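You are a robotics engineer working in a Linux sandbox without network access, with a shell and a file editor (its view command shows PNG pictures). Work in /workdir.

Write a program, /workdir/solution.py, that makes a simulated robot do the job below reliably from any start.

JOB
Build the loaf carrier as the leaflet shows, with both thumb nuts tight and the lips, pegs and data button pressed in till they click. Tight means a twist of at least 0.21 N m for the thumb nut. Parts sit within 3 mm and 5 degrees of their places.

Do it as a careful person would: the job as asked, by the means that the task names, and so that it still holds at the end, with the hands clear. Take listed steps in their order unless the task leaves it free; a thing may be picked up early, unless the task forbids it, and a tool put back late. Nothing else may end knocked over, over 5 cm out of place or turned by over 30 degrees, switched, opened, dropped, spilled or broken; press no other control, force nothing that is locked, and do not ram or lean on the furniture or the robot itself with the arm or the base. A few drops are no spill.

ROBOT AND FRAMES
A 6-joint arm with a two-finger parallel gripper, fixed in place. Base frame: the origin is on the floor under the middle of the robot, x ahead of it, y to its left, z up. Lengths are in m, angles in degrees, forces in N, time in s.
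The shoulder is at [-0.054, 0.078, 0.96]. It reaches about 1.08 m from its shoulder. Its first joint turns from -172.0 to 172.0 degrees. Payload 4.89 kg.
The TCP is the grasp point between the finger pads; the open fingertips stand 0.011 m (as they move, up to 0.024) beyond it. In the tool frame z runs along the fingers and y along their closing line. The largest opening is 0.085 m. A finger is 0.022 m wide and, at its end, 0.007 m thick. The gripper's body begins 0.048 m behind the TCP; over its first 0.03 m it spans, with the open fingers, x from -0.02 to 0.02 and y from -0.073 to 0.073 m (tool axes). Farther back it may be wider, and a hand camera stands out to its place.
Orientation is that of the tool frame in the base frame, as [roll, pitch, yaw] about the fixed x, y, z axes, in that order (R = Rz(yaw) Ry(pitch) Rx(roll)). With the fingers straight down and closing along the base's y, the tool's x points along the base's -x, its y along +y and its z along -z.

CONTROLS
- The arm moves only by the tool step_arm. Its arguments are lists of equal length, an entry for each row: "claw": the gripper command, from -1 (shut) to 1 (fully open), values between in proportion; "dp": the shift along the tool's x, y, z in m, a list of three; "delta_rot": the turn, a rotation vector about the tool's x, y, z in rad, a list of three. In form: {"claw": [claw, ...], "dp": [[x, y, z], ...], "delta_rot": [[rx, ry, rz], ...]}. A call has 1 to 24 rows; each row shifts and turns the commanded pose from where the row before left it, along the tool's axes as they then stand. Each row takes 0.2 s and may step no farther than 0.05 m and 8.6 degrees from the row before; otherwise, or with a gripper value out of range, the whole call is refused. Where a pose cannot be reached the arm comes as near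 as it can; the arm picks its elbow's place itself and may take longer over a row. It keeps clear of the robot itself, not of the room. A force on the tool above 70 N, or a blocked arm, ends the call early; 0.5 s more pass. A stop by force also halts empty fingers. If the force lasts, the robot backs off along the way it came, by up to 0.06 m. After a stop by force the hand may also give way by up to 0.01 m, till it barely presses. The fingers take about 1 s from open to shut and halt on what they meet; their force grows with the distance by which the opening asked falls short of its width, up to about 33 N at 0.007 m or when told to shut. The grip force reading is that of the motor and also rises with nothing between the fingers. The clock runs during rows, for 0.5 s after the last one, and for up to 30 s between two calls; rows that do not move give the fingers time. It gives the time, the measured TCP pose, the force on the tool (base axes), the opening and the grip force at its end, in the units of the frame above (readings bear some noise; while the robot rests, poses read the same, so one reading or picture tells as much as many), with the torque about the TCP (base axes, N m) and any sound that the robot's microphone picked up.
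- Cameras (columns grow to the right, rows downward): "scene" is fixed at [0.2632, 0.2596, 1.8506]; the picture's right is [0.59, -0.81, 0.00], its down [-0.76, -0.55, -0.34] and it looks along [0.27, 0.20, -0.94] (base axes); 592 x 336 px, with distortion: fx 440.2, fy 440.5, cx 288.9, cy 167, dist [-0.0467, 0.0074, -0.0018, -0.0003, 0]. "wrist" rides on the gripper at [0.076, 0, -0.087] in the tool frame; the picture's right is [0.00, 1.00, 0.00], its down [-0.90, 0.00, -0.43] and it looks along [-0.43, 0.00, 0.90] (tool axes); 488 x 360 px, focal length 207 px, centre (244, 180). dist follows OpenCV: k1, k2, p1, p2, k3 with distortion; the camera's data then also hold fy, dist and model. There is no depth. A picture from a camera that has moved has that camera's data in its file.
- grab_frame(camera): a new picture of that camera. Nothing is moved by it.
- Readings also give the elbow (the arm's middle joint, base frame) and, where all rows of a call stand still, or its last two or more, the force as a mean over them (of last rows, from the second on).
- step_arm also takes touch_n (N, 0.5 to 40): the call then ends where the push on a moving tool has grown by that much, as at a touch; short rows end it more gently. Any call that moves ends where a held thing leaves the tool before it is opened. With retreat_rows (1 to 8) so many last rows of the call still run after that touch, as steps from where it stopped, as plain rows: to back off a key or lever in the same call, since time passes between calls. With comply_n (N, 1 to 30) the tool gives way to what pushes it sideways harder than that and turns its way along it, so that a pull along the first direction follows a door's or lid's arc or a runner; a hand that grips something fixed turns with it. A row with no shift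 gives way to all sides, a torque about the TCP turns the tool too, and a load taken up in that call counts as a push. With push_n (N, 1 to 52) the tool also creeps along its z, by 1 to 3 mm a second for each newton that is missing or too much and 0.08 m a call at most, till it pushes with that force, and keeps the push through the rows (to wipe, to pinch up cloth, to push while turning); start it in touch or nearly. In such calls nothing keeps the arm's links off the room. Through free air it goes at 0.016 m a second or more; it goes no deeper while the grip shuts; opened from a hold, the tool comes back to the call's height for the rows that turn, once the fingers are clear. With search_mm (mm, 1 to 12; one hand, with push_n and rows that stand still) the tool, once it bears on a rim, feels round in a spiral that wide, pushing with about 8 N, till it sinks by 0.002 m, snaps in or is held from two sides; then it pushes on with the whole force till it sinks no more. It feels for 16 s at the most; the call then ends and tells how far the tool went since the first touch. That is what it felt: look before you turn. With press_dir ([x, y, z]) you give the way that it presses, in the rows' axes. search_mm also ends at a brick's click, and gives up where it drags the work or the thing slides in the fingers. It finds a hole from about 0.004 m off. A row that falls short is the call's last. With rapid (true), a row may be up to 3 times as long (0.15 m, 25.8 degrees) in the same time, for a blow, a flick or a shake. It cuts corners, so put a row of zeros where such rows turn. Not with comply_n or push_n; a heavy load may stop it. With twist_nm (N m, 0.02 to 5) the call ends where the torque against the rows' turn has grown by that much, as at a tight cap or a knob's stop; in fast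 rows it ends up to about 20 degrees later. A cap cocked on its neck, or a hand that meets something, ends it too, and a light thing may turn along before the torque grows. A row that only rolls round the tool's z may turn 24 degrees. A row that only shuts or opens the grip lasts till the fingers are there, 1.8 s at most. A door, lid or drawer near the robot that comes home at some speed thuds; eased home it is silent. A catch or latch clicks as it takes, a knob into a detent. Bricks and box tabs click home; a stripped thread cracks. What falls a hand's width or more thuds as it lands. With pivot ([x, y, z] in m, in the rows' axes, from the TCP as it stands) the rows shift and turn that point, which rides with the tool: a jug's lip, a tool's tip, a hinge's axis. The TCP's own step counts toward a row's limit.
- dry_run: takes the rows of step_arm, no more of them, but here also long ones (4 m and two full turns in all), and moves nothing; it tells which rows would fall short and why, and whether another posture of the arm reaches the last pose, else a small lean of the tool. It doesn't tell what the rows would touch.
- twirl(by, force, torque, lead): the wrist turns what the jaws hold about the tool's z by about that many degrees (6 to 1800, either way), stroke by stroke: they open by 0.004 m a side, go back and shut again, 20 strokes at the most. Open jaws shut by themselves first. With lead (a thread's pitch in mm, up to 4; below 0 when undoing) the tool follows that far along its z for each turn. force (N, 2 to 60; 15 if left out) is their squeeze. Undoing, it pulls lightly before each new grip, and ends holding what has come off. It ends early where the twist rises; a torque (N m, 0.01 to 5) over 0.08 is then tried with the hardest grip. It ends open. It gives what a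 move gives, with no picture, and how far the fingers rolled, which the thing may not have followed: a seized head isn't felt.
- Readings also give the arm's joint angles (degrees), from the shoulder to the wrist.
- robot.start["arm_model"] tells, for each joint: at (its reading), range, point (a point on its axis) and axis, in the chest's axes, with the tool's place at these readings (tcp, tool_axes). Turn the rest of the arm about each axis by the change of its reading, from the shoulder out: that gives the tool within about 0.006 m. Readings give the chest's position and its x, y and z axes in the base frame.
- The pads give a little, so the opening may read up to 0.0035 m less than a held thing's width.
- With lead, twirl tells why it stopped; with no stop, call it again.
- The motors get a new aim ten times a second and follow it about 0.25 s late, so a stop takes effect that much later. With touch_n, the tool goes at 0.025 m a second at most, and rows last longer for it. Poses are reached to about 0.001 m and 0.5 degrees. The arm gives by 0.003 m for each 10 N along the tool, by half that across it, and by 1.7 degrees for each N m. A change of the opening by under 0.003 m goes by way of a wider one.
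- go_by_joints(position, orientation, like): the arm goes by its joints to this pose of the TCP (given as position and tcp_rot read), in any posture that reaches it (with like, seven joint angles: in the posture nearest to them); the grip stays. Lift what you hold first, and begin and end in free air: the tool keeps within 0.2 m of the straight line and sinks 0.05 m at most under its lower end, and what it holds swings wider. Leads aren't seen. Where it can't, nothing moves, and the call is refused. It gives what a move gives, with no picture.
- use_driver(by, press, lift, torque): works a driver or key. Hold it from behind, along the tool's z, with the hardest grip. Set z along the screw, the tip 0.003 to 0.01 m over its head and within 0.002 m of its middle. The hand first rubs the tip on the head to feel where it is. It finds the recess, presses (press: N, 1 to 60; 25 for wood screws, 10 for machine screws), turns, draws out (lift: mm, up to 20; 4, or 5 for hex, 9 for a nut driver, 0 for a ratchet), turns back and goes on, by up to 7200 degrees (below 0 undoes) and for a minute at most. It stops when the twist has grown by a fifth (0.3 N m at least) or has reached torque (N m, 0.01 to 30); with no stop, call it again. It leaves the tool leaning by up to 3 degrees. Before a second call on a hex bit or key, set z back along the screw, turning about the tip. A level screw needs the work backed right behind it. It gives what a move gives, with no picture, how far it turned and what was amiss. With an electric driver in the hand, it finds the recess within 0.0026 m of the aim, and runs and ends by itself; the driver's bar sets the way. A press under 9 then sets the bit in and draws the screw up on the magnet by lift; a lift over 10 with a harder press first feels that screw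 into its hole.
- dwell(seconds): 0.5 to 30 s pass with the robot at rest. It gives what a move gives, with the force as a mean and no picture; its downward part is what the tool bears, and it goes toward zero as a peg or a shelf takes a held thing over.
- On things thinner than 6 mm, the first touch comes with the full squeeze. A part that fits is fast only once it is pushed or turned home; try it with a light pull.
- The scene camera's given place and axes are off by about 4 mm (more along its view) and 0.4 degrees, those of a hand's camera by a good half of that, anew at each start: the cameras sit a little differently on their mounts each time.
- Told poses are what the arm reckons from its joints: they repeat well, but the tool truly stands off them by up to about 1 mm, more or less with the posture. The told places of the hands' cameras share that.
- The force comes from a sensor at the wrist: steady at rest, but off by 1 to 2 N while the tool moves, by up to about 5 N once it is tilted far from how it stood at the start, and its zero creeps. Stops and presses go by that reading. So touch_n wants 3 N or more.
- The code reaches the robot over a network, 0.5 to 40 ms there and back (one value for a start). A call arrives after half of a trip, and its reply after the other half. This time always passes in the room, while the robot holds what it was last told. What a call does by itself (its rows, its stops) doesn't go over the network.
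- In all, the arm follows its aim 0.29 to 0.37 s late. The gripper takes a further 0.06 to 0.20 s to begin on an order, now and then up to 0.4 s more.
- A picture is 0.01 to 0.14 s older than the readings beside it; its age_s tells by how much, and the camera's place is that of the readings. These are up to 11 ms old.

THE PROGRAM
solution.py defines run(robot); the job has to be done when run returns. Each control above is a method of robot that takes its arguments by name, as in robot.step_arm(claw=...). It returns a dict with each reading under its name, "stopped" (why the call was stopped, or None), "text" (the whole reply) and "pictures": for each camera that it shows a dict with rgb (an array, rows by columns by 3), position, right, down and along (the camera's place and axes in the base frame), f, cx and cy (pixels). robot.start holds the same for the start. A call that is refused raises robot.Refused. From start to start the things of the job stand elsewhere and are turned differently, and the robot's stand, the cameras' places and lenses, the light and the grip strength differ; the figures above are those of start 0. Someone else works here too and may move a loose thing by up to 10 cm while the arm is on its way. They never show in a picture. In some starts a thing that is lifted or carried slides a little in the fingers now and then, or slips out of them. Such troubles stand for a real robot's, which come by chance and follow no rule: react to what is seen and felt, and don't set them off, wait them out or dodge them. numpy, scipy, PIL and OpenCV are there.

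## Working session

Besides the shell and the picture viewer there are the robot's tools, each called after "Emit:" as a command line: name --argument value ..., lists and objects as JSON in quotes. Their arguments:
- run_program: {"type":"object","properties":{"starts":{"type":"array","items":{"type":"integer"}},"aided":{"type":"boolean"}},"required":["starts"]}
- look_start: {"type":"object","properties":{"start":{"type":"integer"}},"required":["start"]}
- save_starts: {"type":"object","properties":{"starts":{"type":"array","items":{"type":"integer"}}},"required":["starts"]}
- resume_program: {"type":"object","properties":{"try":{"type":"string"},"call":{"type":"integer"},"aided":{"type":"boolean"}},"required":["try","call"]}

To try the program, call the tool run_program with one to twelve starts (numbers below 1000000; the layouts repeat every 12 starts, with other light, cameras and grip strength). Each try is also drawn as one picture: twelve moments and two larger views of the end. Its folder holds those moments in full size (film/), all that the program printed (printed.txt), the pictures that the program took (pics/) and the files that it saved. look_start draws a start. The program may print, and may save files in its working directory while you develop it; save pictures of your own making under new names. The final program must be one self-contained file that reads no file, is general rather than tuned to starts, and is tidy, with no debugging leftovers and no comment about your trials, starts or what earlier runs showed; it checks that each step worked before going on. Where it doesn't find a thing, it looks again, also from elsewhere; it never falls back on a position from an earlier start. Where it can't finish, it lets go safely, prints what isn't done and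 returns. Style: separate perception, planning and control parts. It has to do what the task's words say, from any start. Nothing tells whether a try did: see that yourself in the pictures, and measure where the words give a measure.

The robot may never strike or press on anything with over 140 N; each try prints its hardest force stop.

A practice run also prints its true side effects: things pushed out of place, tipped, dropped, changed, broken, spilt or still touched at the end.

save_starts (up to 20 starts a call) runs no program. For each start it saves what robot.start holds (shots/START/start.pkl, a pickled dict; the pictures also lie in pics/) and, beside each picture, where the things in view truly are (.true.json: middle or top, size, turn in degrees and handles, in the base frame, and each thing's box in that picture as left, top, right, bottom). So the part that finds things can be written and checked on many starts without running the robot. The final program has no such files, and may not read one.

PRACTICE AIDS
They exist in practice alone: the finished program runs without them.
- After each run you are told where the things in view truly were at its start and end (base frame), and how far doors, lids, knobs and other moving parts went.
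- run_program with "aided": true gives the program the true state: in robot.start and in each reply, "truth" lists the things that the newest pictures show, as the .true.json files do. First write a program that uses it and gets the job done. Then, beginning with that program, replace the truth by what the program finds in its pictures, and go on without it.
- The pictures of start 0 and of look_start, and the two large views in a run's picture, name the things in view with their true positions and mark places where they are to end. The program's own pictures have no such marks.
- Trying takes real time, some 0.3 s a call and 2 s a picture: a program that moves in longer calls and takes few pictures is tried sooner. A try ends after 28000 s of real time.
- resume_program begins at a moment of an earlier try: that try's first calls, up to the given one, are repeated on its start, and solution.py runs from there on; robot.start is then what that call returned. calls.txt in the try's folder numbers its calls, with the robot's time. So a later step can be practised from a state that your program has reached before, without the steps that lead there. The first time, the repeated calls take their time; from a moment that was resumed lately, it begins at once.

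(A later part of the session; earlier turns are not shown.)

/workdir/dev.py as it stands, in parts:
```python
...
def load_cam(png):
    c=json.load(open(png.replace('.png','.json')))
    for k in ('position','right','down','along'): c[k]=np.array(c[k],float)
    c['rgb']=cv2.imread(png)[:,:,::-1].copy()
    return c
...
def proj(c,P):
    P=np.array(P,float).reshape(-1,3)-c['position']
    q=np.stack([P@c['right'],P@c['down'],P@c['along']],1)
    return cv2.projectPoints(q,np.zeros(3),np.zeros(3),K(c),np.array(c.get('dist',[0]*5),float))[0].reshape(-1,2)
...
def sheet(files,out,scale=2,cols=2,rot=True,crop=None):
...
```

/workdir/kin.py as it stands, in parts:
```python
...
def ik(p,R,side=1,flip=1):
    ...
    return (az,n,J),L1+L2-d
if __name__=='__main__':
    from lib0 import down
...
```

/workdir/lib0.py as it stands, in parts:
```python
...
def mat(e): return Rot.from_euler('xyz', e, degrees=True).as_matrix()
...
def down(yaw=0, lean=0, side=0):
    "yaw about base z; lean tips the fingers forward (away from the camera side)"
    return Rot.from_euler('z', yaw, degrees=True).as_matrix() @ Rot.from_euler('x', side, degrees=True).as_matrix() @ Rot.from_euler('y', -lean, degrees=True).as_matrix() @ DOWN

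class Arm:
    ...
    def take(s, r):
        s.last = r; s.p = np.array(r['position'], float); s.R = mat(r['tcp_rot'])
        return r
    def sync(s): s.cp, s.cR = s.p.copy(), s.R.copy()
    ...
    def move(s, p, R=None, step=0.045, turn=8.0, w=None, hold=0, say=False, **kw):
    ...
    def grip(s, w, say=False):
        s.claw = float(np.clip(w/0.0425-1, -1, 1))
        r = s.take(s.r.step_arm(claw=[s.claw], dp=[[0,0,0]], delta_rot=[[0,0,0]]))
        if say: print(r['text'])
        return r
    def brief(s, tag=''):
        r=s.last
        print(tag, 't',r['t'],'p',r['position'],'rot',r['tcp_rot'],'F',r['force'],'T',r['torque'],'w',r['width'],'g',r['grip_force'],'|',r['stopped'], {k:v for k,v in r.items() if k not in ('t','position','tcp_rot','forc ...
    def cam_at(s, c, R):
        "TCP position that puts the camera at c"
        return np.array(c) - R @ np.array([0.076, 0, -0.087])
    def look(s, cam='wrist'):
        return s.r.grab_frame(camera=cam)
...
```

```bash
cd /workdir && cp -r runs/004_start6 runs/005_start6 && cat > mosaic.py <<'EOF'
from dev import *
import glob
RAIL={0:(0.455,0.425),1:(0.555,0.375),2:(0.455,0.425),3:(0.505,0.375),4:(0.555,0.375),5:(0.455,0.425),6:(0.555,0.425),7:(0.455,0.375),8:(0.455,0.475),9:(0.405,0.125),10:(0.405,0.425),11:(0.405,0.425)}
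# gripper mask from the per-pixel maximum brightness over many views
fs=sorted(glob.glob('runs/005_start*/pics/0[0-9][1-9]_wrist.png'))
st=np.array([cv2.imread(f).max(2) for f in fs[::2]])
m=np.percentile(st,85,axis=0)
cv2.imwrite('v/gm.png',np.clip(m*2,0,255).astype(np.uint8))
ok=cv2.erode((m>95).astype(np.uint8),np.ones((15,15)))
out=[]
for s in range(12):
    cams=[load_cam(f) for f in sorted(glob.glob(f'runs/005_start{s}/pics/*_wrist.png'))[1:]]
    rx,ry=RAIL[s]; res=0.002
    X,Y=np.meshgrid(np.arange(rx+0.47,rx-0.15,-res),np.arange(ry+0.62,ry-0.66,-res),indexing='ij')
    P=np.stack([X,Y,X*0+0.755],-1); best=np.full(X.shape,9.);img=np.zeros(X.shape+(3,),np.uint8)
    for c in cams:
        d=P-c['position']; z=d@c['along']; u=(d@c['right']/z*c['f']+c['cx']).astype(np.float32); v=(d@c['down']/z*c['f']+c['cy']).astype(np.float32)
        o=cv2.remap(ok,u,v,cv2.INTER_NEAREST)>0
        dist=np.linalg.norm(d,axis=-1); o&=(z>0.02)&(dist<best)
        img[o]=cv2.remap(c['rgb'],u,v,cv2.INTER_LINEAR)[o]; best[o]=dist[o]
    img=img[:,:,::-1].copy(); cv2.putText(img,str(s),(5,25),0,0.9,(0,255,255),2); out.append(img[:310,:640])
cv2.imwrite('v/a.png',np.vstack([np.hstack(out[k:k+3]) for k in range(0,12,3)]))
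EOF
python3 mosaic.py
```

```text
(no output)
```

View /workdir/v/a.png

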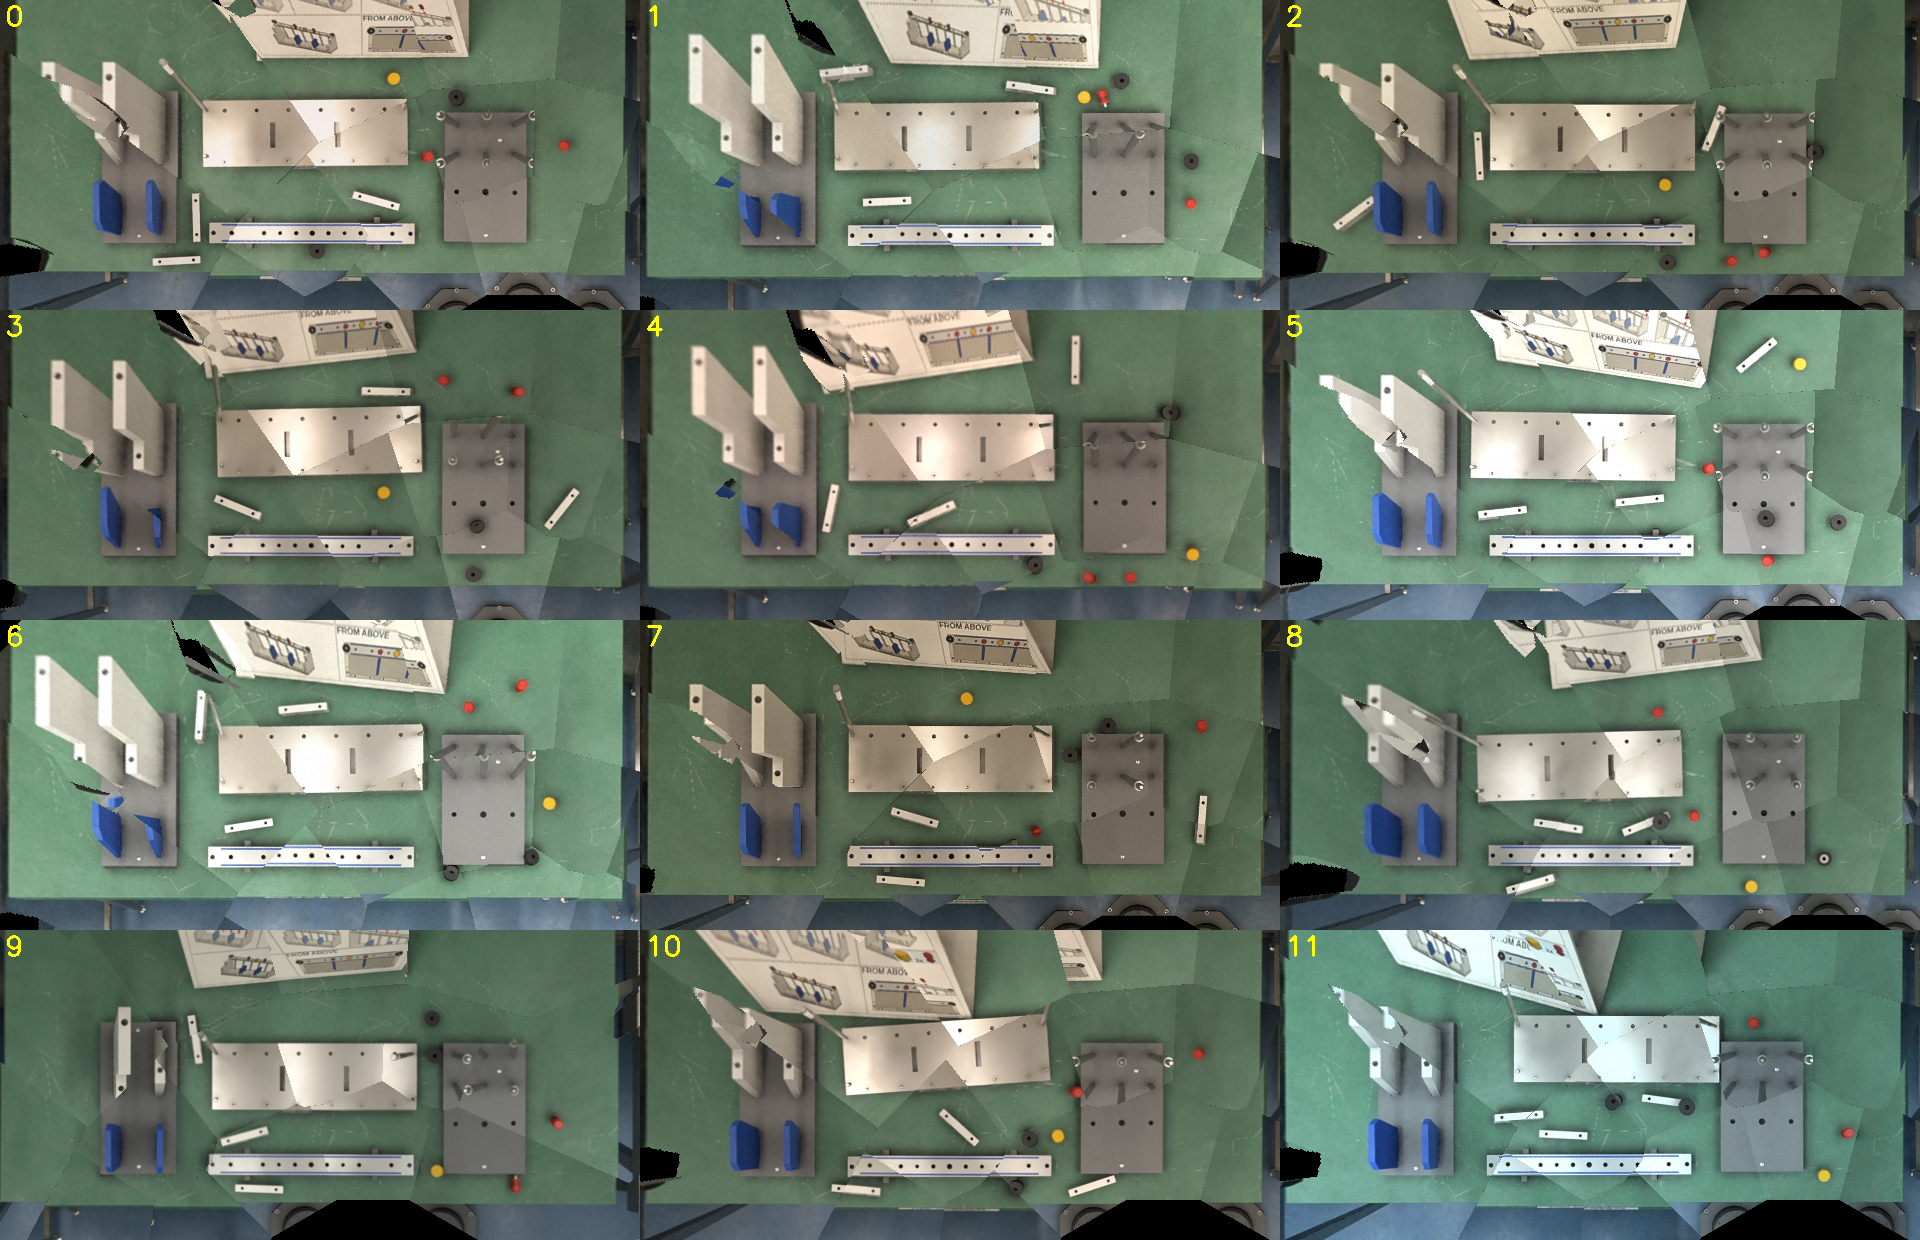

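```bash
cd /workdir && cat > small.py <<'EOF'
from dev import *
import glob
RAIL={0:(0.455,0.425),1:(0.555,0.375),2:(0.455,0.425),3:(0.505,0.375),4:(0.555,0.375),5:(0.455,0.425),6:(0.555,0.425),7:(0.455,0.375),8:(0.455,0.475),9:(0.405,0.125),10:(0.405,0.425),11:(0.405,0.425)}
PX={0:[(456,97),(317,251),(428,157),(564,146),(394,78)],1:[(1121,80),(1191,161),(1103,98),(1191,204),(1084,97)],2:[(1815,151),(1667,262),(1731,261),(1764,253),(1665,185)],
3:[(477,526),(473,574),(444,380),(518,392),(383,492)],4:[(1171,412),(1035,565),(1089,578),(1131,577),(1192,554)],5:[(1766,518),(1838,522),(1709,468),(1767,561),(1800,364)],
6:[(451,873),(532,857),(469,707),(521,685),(549,803)],7:[(1108,725),(1071,755),(1036,830),(1202,726),(966,698)],8:[(1660,821),(1823,858),(1658,713),(1694,816),(1751,886)],
9:[(432,1018),(434,1055),(557,1123),(516,1184),(436,1171)],10:[(1029,1138),(1016,1188),(1076,1092),(1199,1053),(1057,1136)],11:[(1613,1101),(1686,1106),(1753,1023),(1847,1133),(1824,1175)]}
POS={s:[(RAIL[s][0]+0.47-(v-310*(s//3))*0.002,RAIL[s][1]+0.62-(u-640*(s%3))*0.002,0.755) for u,v in PX[s]] for s in PX}
if __name__=='__main__':
  rows=[]
  for s in range(12):
    cams=[load_cam(f) for f in sorted(glob.glob(f'runs/005_start{s}/pics/*_wrist.png'))[1:]]
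    row=[]
    print(s,np.round(POS[s],3)[:,:2].tolist())
    for p in POS[s]:
        c2=[]
        for c in cams:
            u,v=proj(c,p)[0]; d=np.array(p)-c['position']; z=d@c['along']
            if z>0 and 20<u<468 and 20<v<(200 if abs(u-244)>45 else 270): c2.append((z,np.degrees(np.arccos(-d[2]/np.linalg.norm(d))),u,v,c))
        a=min(c2,key=lambda t:t[1]); b=max([t for t in c2 if t[0]<0.40],key=lambda t:t[1])
        for z,_,u,v,c in (a,b):
            k=160/(0.075*206.6/z); M=np.array([[-k,0,80+k*u],[0,-k,80+k*v]])
            row.append(cv2.warpAffine(c['rgb'][:,:,::-1],M,(160,160),flags=cv2.INTER_CUBIC))
    r=np.hstack(row); r=(255*(r/255.)**0.75).astype(np.uint8); cv2.putText(r,str(s),(3,20),0,0.7,(0,255,255),2); rows.append(r)
  cv2.imwrite('v/a.png',np.vstack(rows))
EOF
python3 small.py
```

```text
0 [[0.731, 0.133], [0.423, 0.411], [0.611, 0.189], [0.633, -0.083], [0.769, 0.257]]
1 [[0.865, 0.033], [0.703, -0.107], [0.829, 0.069], [0.617, -0.107], [0.831, 0.107]]
2 [[0.623, -0.025], [0.401, 0.271], [0.403, 0.143], [0.419, 0.077], [0.555, 0.275]]
3 [[0.543, 0.041], [0.447, 0.049], [0.835, 0.107], [0.811, -0.041], [0.611, 0.229]]
4 [[0.821, -0.067], [0.515, 0.205], [0.489, 0.097], [0.491, 0.013], [0.537, -0.109]]
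5 [[0.509, 0.073], [0.501, -0.071], [0.609, 0.187], [0.423, 0.071], [0.817, 0.005]]
6 [[0.519, 0.143], [0.551, -0.019], [0.851, 0.107], [0.895, 0.003], [0.659, -0.053]]
7 [[0.715, 0.059], [0.655, 0.133], [0.505, 0.203], [0.713, -0.129], [0.769, 0.343]]
8 [[0.523, 0.335], [0.449, 0.009], [0.739, 0.339], [0.533, 0.267], [0.393, 0.153]]
9 [[0.699, -0.119], [0.625, -0.123], [0.489, -0.369], [0.367, -0.287], [0.393, -0.127]]
10 [[0.459, 0.267], [0.359, 0.293], [0.551, 0.173], [0.629, -0.073], [0.463, 0.211]]
11 [[0.533, 0.379], [0.523, 0.233], [0.689, 0.099], [0.469, -0.089], [0.385, -0.043]]
```

View /workdir/v/a.png

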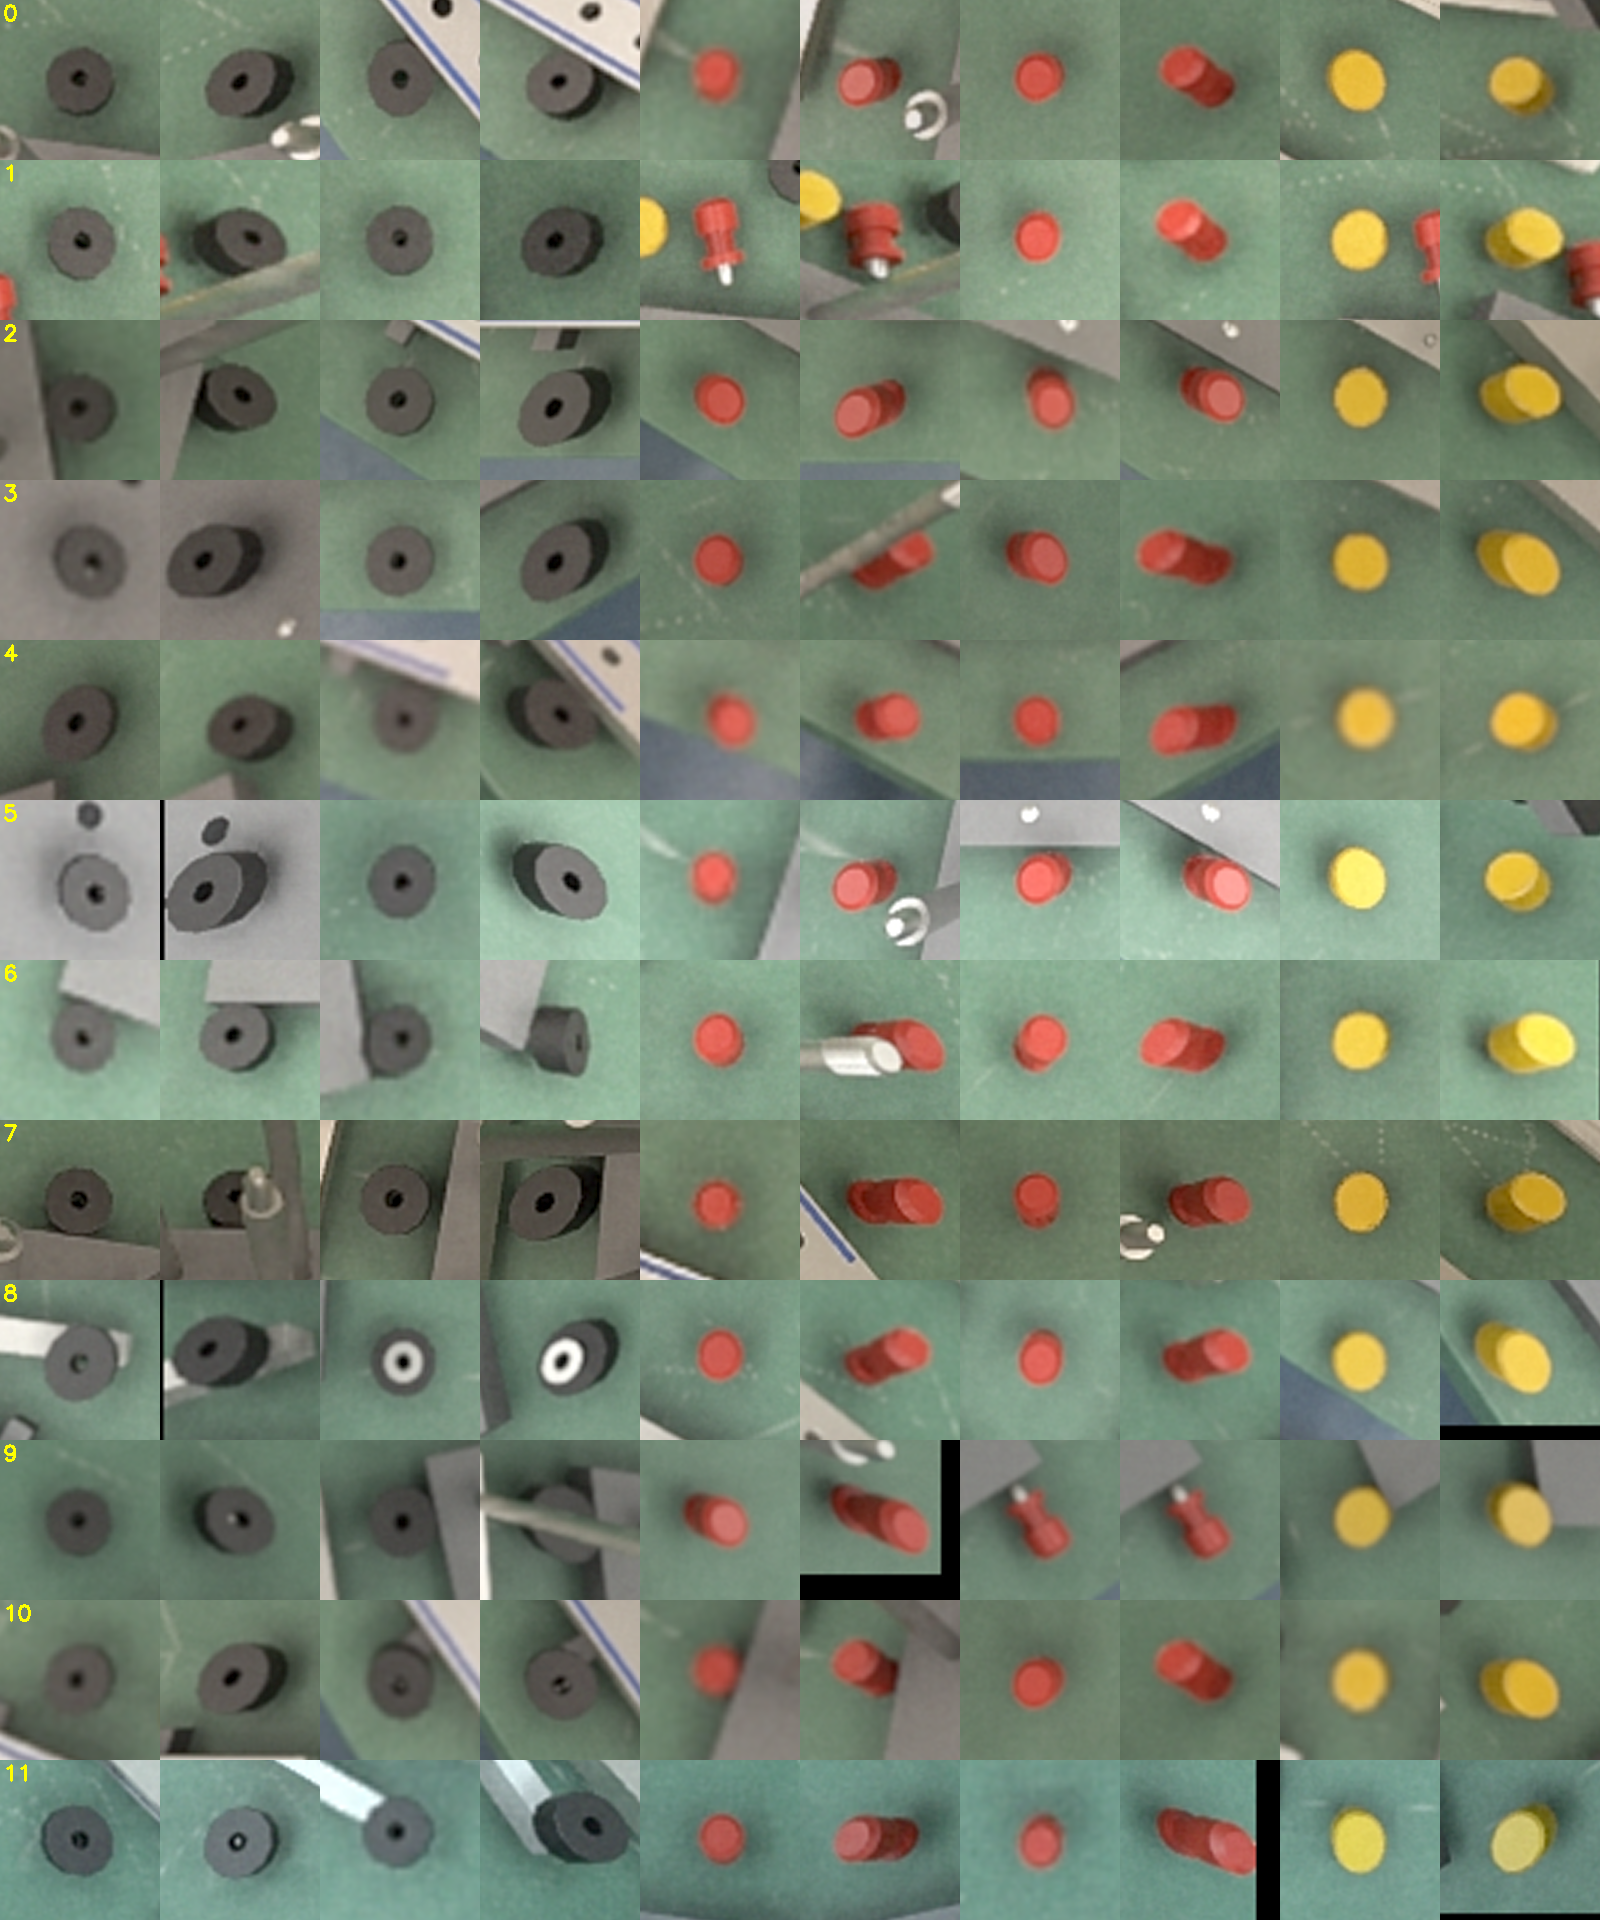

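```bash
cd /workdir && cat > exp.py <<'EOF'
from kin_ import ik
def run(robot):
    a = Arm(robot)
    def err(tag,p,R):
        print(tag,'dp',((a.p-p)*1000).round(1),'dr',np.degrees(Rot.from_matrix(a.R@R.T).as_rotvec()).round(2),a.last['force'],a.last['t'])
    def go(p,R,**k):
        p=np.array(p,float)
        assert ik(p,R)[1]>0.003,p
        r=a.move(p,R,**k)
        if np.linalg.norm(a.p-p)>0.004: print('SHORT',p,r['text']); a.sync()
    p=np.array([0.55,0.1,1.0]);R=down(0)
    go(p,R); err('arrive',p,R)
    for i in range(3): a.take(robot.dwell(seconds=0.5)); err('dwell',p,R)
    for d in ([0.0005,0,0],[0.0005,0,0],[-0.0005,0,0],[-0.0005,0,0],[0,0.0005,0],[0,0.0005,0],[0,-0.001,0],[0,0,-0.001],[0,0,0.001],[0,0,-0.03],[0.03,0,0],[0,0.03,0],[0,-0.03,0]):
        p=p+d; go(p,R); err(str(d),p,R)
    for yaw,lean in((0.3,0),(0.3,0.3),(0,0),(30,0),(30,20),(0,0)):
        R=down(yaw,lean); go(p,R); err(str((yaw,lean)),p,R)
    def V(tag,t,dist,yaw=0,tilt=0,up=0.02,safe=0.96):
        R = down(yaw, tilt-25.5)
        ax = R @ np.array([-0.4306,0,0.9026]); dn = R @ np.array([-0.9026,0,-0.4306])
        p = a.cam_at(np.array(t) - ax*dist + dn*up, R)
        if a.cp[2]<safe: go([a.cp[0],a.cp[1],safe],a.cR)
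        go([p[0],p[1],max(safe,p[2])],R); go(p,R,hold=2); a.look(); print(tag,p.round(3))
    F=np.array([0.581,0.12,0.752])
    V('floor',F,0.24); V('floorL',F+[0,0.1,0],0.16); V('floorR',F+[0,-0.1,0],0.16)
    V('floor90',F+[0,0.1,0],0.17,yaw=90,tilt=20); V('floor-90',F+[0,-0.1,0],0.17,yaw=-90,tilt=20)
    V('floor135',F,0.3,yaw=135,tilt=10); V('floor-135',F,0.3,yaw=-135,tilt=10)
    V('frontR',F+[-0.05,-0.15,0.01],0.16,tilt=55);V('frontL',F+[-0.05,0.15,0.01],0.16,tilt=55)
    V('tie',F+[0.046,0.196,0.12],0.15,tilt=75,up=0.0)
    V('railL',[0.405,0.225,0.76],0.15);V('railR',[0.405,0.025,0.76],0.15)
    V('rods',[0.565,-0.22,0.85],0.15,tilt=75,up=0.0)
    V('peglying',[0.367,-0.287,0.75],0.14,yaw=-90,tilt=0)
    V('pegup',[0.489,-0.369,0.755],0.14,yaw=-30,tilt=68,up=0.0)
    V('button',[0.393,-0.127,0.75],0.14,yaw=0,tilt=70,up=0.0)
    V('nut',[0.699,-0.119,0.75],0.18,yaw=-90,tilt=50,up=0.0,safe=1.0)
    V('lip',[0.356,0.229,0.75],0.14,yaw=0,tilt=45,up=0.0,safe=1.0)
    V('div',[0.44,0.43,0.79],0.17,yaw=90,tilt=60,up=0.0)
    V('end',[0.61,0.43,0.81],0.2,yaw=90,tilt=45,up=0.01)
    V('endtop',[0.61,0.47,0.86],0.15,yaw=0,tilt=0,up=0.03)
    go([0.55,0.3,1.1],down(0))
    sc=robot.start['pictures']['scene']; c=sc['position']+0.42*sc['along']
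    print(c)
    for R in (down(0,90)@Rot.from_euler('z',90,degrees=True).as_matrix(), down(0,90)):
        go(c+[0.1,0,0],R,hold=2); a.look('scene'); a.brief()
    a.grip(0.02); a.look('scene'); a.look(); a.brief()
EOF
sed -i '1d' exp.py; cat > build0.sh <<'EOF'
(cat lib0.py; sed -n '3,/^if __name__/p' kin.py | head -n -1; cat exp.py) > solution.py
EOF
sh build0.sh
```

```text
(no output)
```

Emit:
run_program --starts '[9]'

```text
start 9: the program ran to its end; ended at 151 s after 114 calls; force stops 1, the hardest at 70 N; side effects: none; picture: runs/006_start9/film.png
truly, at the start (base frame, m): carrier floor middle [0.581, 0.12, 0.819], turned -90.0 degrees; end plate middle [0.61, 0.51, 0.802], turned -90.0 degrees; divider middle [0.44, 0.51, 0.787], turned -90.0 degrees; end plate middle [0.61, 0.43, 0.802], turned -90.0 degrees; divider middle [0.44, 0.43, 0.787], turned -90.0 degrees; fence rod middle [0.565, -0.162, 0.814], turned -90.0 degrees; fence rod middle [0.565, -0.22, 0.814], turned -90.0 degrees; fence rod middle [0.565, -0.278, 0.814], turned -90.0 degrees; fence rod middle [0.625, -0.162, 0.814], turned -90.0 degrees; fence rod middle [0.625, -0.22, 0.814], turned -90.0 degrees; fence rod middle [0.625, -0.278, 0.814], turned -90.0 degrees; top rail middle [0.405, 0.125, 0.756], turned -90.0 degrees; lip strip middle [0.655, 0.358, 0.748], turned -172.0 degrees; lip strip middle [0.462, 0.259, 0.748], turned -74.0 degrees; lip strip middle [0.356, 0.229, 0.748], turned 88.0 degrees; thumb nut middle [0.624, -0.121, 0.749], turned 179.0 degrees
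truly, at the end (base frame, m): carrier floor middle [0.581, 0.12, 0.819], turned -90.0 degrees; end plate middle [0.61, 0.51, 0.802], turned -90.0 degrees; divider middle [0.44, 0.51, 0.787], turned -90.0 degrees; end plate middle [0.61, 0.43, 0.802], turned -90.0 degrees; divider middle [0.44, 0.43, 0.787], turned -90.0 degrees; fence rod middle [0.565, -0.162, 0.814], turned -90.0 degrees; fence rod middle [0.565, -0.22, 0.814], turned -90.0 degrees; fence rod middle [0.565, -0.278, 0.814], turned -90.0 degrees; fence rod middle [0.625, -0.162, 0.814], turned -90.0 degrees; fence rod middle [0.625, -0.22, 0.814], turned -90.0 degrees; fence rod middle [0.625, -0.278, 0.814], turned -90.0 degrees; top rail middle [0.405, 0.125, 0.756], turned -90.0 degrees; lip strip middle [0.655, 0.358, 0.748], turned -172.0 degrees; lip strip middle [0.462, 0.259, 0.748], turned -74.0 degrees; lip strip middle [0.356, 0.229, 0.748], turned 88.0 degrees; thumb nut middle [0.624, -0.121, 0.749], turned 179.0 degrees
railL [0.456 0.225 0.799]
railR [0.456 0.025 0.799]
rods [ 0.536 -0.22   0.89 ]
peglying [ 0.367 -0.338  0.779]
pegup [ 0.476 -0.361  0.795]
SHORT [ 0.37661885 -0.127       0.78909188] t: 110.9
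position: [0.3764, -0.1263, 0.9503]
tcp_rot: [-179.7, 44.7, 180.0]
force: [-2.2, -1.5, 0.7]
torque: [0.17, -0.09, 0.07]
width: 0.0851
grip_force: 0.2
joint angles: [-84.7, -53.1, 0.0, 158.3, 110.8, 45.6, -82.3]
elbow: [0.0361, 0.3391, 1.2152]
out of reach, approached as far as the arm can: row 1 (row 1: the arm would meet the robot's body; short by 0.035 m and 0.0 degrees)
joints allow a turn about the tool's z of: [250.0, -90.0]
chest position: [-0.0, 0.0, 0.96]
chest axes: [[1.0, 0.0, 0.0], [0.0, 1.0, 0.0], [0.0, 0.0, 1.0]]
button [ 0.377 -0.127  0.789]
STOPPED stopped in row 6: the force on the tool passed its limit at 70 N (the readings are from after the stop); the commanded pose is now the measured one
SHORT [ 0.699      -0.08633171  0.8180476 ] t: 116.7
position: [0.7001, -0.0868, 0.8644]
tcp_rot: [-179.7, 24.5, 90.0]
force: [-0.8, 1.9, 1.8]
torque: [-0.05, -0.04, -0.01]
width: 0.0851
grip_force: 0.0
joint angles: [-10.8, 31.5, 0.0, 97.3, 133.3, 114.1, 78.2]
elbow: [0.2791, -0.0349, 1.322]
joints allow a turn about the tool's z of: [90.0, -250.0]
chest position: [-0.0, 0.0, 0.96]
chest axes: [[1.0, 0.0, 0.0], [0.0, 1.0, 0.0], [0.0, 0.0, 1.0]]
stops so far: 1, the hardest at 70 N
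stopped in row 6: the force on the tool passed its limit at 70 N (the readings are from after the stop); the commanded pose is now the measured one
nut [ 0.699 -0.086  0.818]
lip [0.358 0.229 0.792]
div [0.44  0.395 0.846]
end [0.61  0.396 0.902]
endtop [0.671 0.47  0.899]
[0.382184 0.278766 1.380412]
 t 145.9 p [0.4809, 0.2801, 1.3796] rot [89.9, 0.5, 90.0] F [-3.9, -1.9, -0.9] T [-0.01, -0.03, 0.08] w 0.0851 g 0.0 | None {'mean force': [-4.37, -2.7, -0.15], "joints allow a turn about the tool's z of": [80.0, -260.0], 'stops so far': '1, the hardest at 70 N'}
 t 149.4 p [0.4807, 0.2798, 1.3797] rot [-57.2, 89.8, -56.9] F [-3.6, -2.8, -0.1] T [-0.01, 0.08, 0.23] w 0.0851 g 0.0 | None {'mean force': [-3.6, -2.62, -0.26], "joints allow a turn about the tool's z of": [170.0, -170.0], 'stops so far': '1, the hardest at 70 N'}
 t 151.3 p [0.4807, 0.2798, 1.3797] rot [-56.2, 89.8, -56.0] F [-3.6, -3.1, 0.0] T [-0.02, 0.11, 0.28] w 0.0201 g 0.1 | None {'mean force': [-3.65, -2.91, -0.05], "joints allow a turn about the tool's z of": [170.0, -170.0], 'stops so far': '1, the hardest at 70 N'}
```

```bash
cd /workdir; cat runs/006_start9/printed.txt | head -24 ; ls runs/006_start9/pics/*.png | xargs -n1 basename | tr '\n' ' '
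```

```text
arrive dp [-0.5  0.  -0.7] dr [-0.3  0.2  0. ] [0.7, 0.2, -0.1] 2.3
dwell dp [ 0.2  0.4 -0.8] dr [-0.1  0.1  0. ] [0.1, 0.3, 0.2] 3.3
dwell dp [ 0.2  0.3 -0.8] dr [-0.1  0.1  0. ] [0.0, 0.5, -0.1] 4.3
dwell dp [ 0.2  0.3 -0.8] dr [-0.1  0.1  0. ] [-0.1, 0.4, 0.0] 5.3
[0.0005, 0, 0] dp [ 0.7 -0.5 -0.6] dr [-0.1  0.1  0. ] [0.1, 0.0, -0.2] 6.2
[0.0005, 0, 0] dp [ 0.2 -0.5 -0.6] dr [-0.1  0.1  0. ] [-0.3, 0.4, 0.0] 7.1
[-0.0005, 0, 0] dp [ 0.7 -0.5 -0.6] dr [-0.1  0.1  0. ] [-0.2, -0.1, -0.2] 8.0
[-0.0005, 0, 0] dp [ 1.2 -0.5 -0.6] dr [-0.1  0.1  0. ] [-0.5, 0.5, -0.1] 8.8
[0, 0.0005, 0] dp [ 0.3 -0.1 -0.5] dr [-0.1  0.1  0. ] [-0.5, 0.2, -0.5] 9.7
[0, 0.0005, 0] dp [ 0.4 -0.7 -0.4] dr [-0.1  0.1  0. ] [-0.7, 0.2, -0.7] 10.6
[0, -0.001, 0] dp [ 0.4  0.3 -0.4] dr [-0.1  0.1  0. ] [-0.4, 0.0, -0.5] 11.5
[0, 0, -0.001] dp [ 0.3  0.3 -0.4] dr [-0.1  0.1  0. ] [-0.4, 0.1, 0.2] 12.3
[0, 0, 0.001] dp [ 0.2  0.3 -0.6] dr [-0.1  0.1  0. ] [-0.4, 0.8, 0.3] 13.2
[0, 0, -0.03] dp [ 0.2 -0.5 -0.2] dr [-0.1  0.1  0. ] [-0.1, 0.2, 0.7] 14.1
[0.03, 0, 0] dp [ 0.1 -0.5 -0.2] dr [-0.1  0.2  0. ] [-1.0, -0.2, -0.2] 15.0
[0, 0.03, 0] dp [ 0.6 -0.2 -0.2] dr [-0.2  0.1  0. ] [-0.5, -0.3, 0.1] 15.8
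[0, -0.03, 0] dp [ 0.5 -0.2 -0.2] dr [ 0.   0.1 -0. ] [-0.4, 0.9, -0.6] 16.7
(0.3, 0) dp [ 0.6 -0.1 -0.3] dr [-0.1  0.1 -0.3] [-0.2, 1.0, 0.1] 17.6
(0.3, 0.3) dp [ 0.6 -0.1 -0.3] dr [-0.1  0.4 -0.3] [-0.9, 0.8, 0.0] 18.5
(0, 0) dp [ 0.6 -0.1 -0.3] dr [-0.1  0.1  0. ] [-0.6, 0.9, -0.2] 19.3
(30, 0) dp [ 0.6 -0.1 -0.3] dr [-0.05  0.09  0.  ] [-0.6, 0.4, 0.0] 20.8
(30, 20) dp [ 0.9 -0.3 -0.2] dr [0.08 0.05 0.03] [-1.2, -0.9, 0.6] 22.1
(0, 0) dp [ 0.3 -0.2 -0.6] dr [-0.2  0.1 -0.1] [-0.2, -0.2, 0.6] 23.9
floor [0.632 0.12  0.881]
000_scene.png 000_wrist.png 030_wrist.png 035_wrist.png 040_wrist.png 045_wrist.png 050_wrist.png 055_wrist.png 059_wrist.png 065_wrist.png 070_wrist.png 074_wrist.png 079_wrist.png 084_wrist.png 089_wrist.png 095_wrist.png 100_wrist.png 104_wrist.png 109_wrist.png 114_wrist.png 119_wrist.png 123_wrist.png 128_wrist.png 132_scene.png 134_scene.png 136_scene.png 137_wrist.png 
```

```bash
cd /workdir; python3 -c "
from dev import *
from lib0 import mat
P='runs/006_start9/pics/%03d_%s.png'
ims=[]
for i,e in ((132,[89.9,0.5,90.0]),(134,[-57.2,89.8,-56.9]),(136,[-57.2,89.8,-56.9])):
    c=load_cam(P%(i,'scene')); R=mat(e); p=np.array([0.4808,0.280,1.3797])
    # rectify onto the horizontal plane through the TCP; horizontal axis = tool z
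    b=R[:,0] if abs(R[2,0])<0.5 else R[:,1]
    Z,B=np.meshgrid(np.arange(-0.30,0.04,0.0004),np.arange(0.13,-0.09,-0.0004))
    uv=proj(c,(p+Z[...,None]*R[:,2]+B[...,None]*b).reshape(-1,3)).reshape(Z.shape+(2,)).astype(np.float32)
    im=cv2.remap(c['rgb'][:,:,::-1].copy(),uv[...,0],uv[...,1],cv2.INTER_CUBIC); im=(255*(im/255.)**0.6).astype(np.uint8)
    for z in np.arange(-0.3,0.04,0.02): u=int(round((z+0.3)/0.0004)); cv2.line(im,(u,0),(u,549),(0,255,255),1) if abs(z*50%5)<0.01 or abs(z*50%5-5)<0.01 else cv2.line(im,(u,0),(u,8),(0,255,255),1)
    for bb in np.arange(-0.08,0.13,0.02): v=int(round((0.13-bb)/0.0004)); cv2.line(im,(0,v),(850,v) if abs(bb)<1e-6 else (10,v),(0,255,255),1); cv2.putText(im,'%d'%round(bb*1000),(12,v),0,0.4,(0,255,255))
    ims.append(im); print(R.T@(c['position']-p))
ims.append(cv2.resize(cv2.imread(P%(137,'wrist')),ims[0].shape[1::-1]))
cv2.imwrite('v/a.png',np.vstack([np.hstack(ims[:2]),np.hstack(ims[2:])]))
ims=[cv2.imread(P%(i,'wrist')) for i in (65,74,89,95,100,114)]
sheet(ims,'v/b.png',2,2,crop=(0,60,488,300))
"
```

```text
[ 0.08038525  0.40344242 -0.18619614]
[-0.40299917  0.08369588 -0.18569667]
[-0.40299917  0.08369588 -0.18569667]
```

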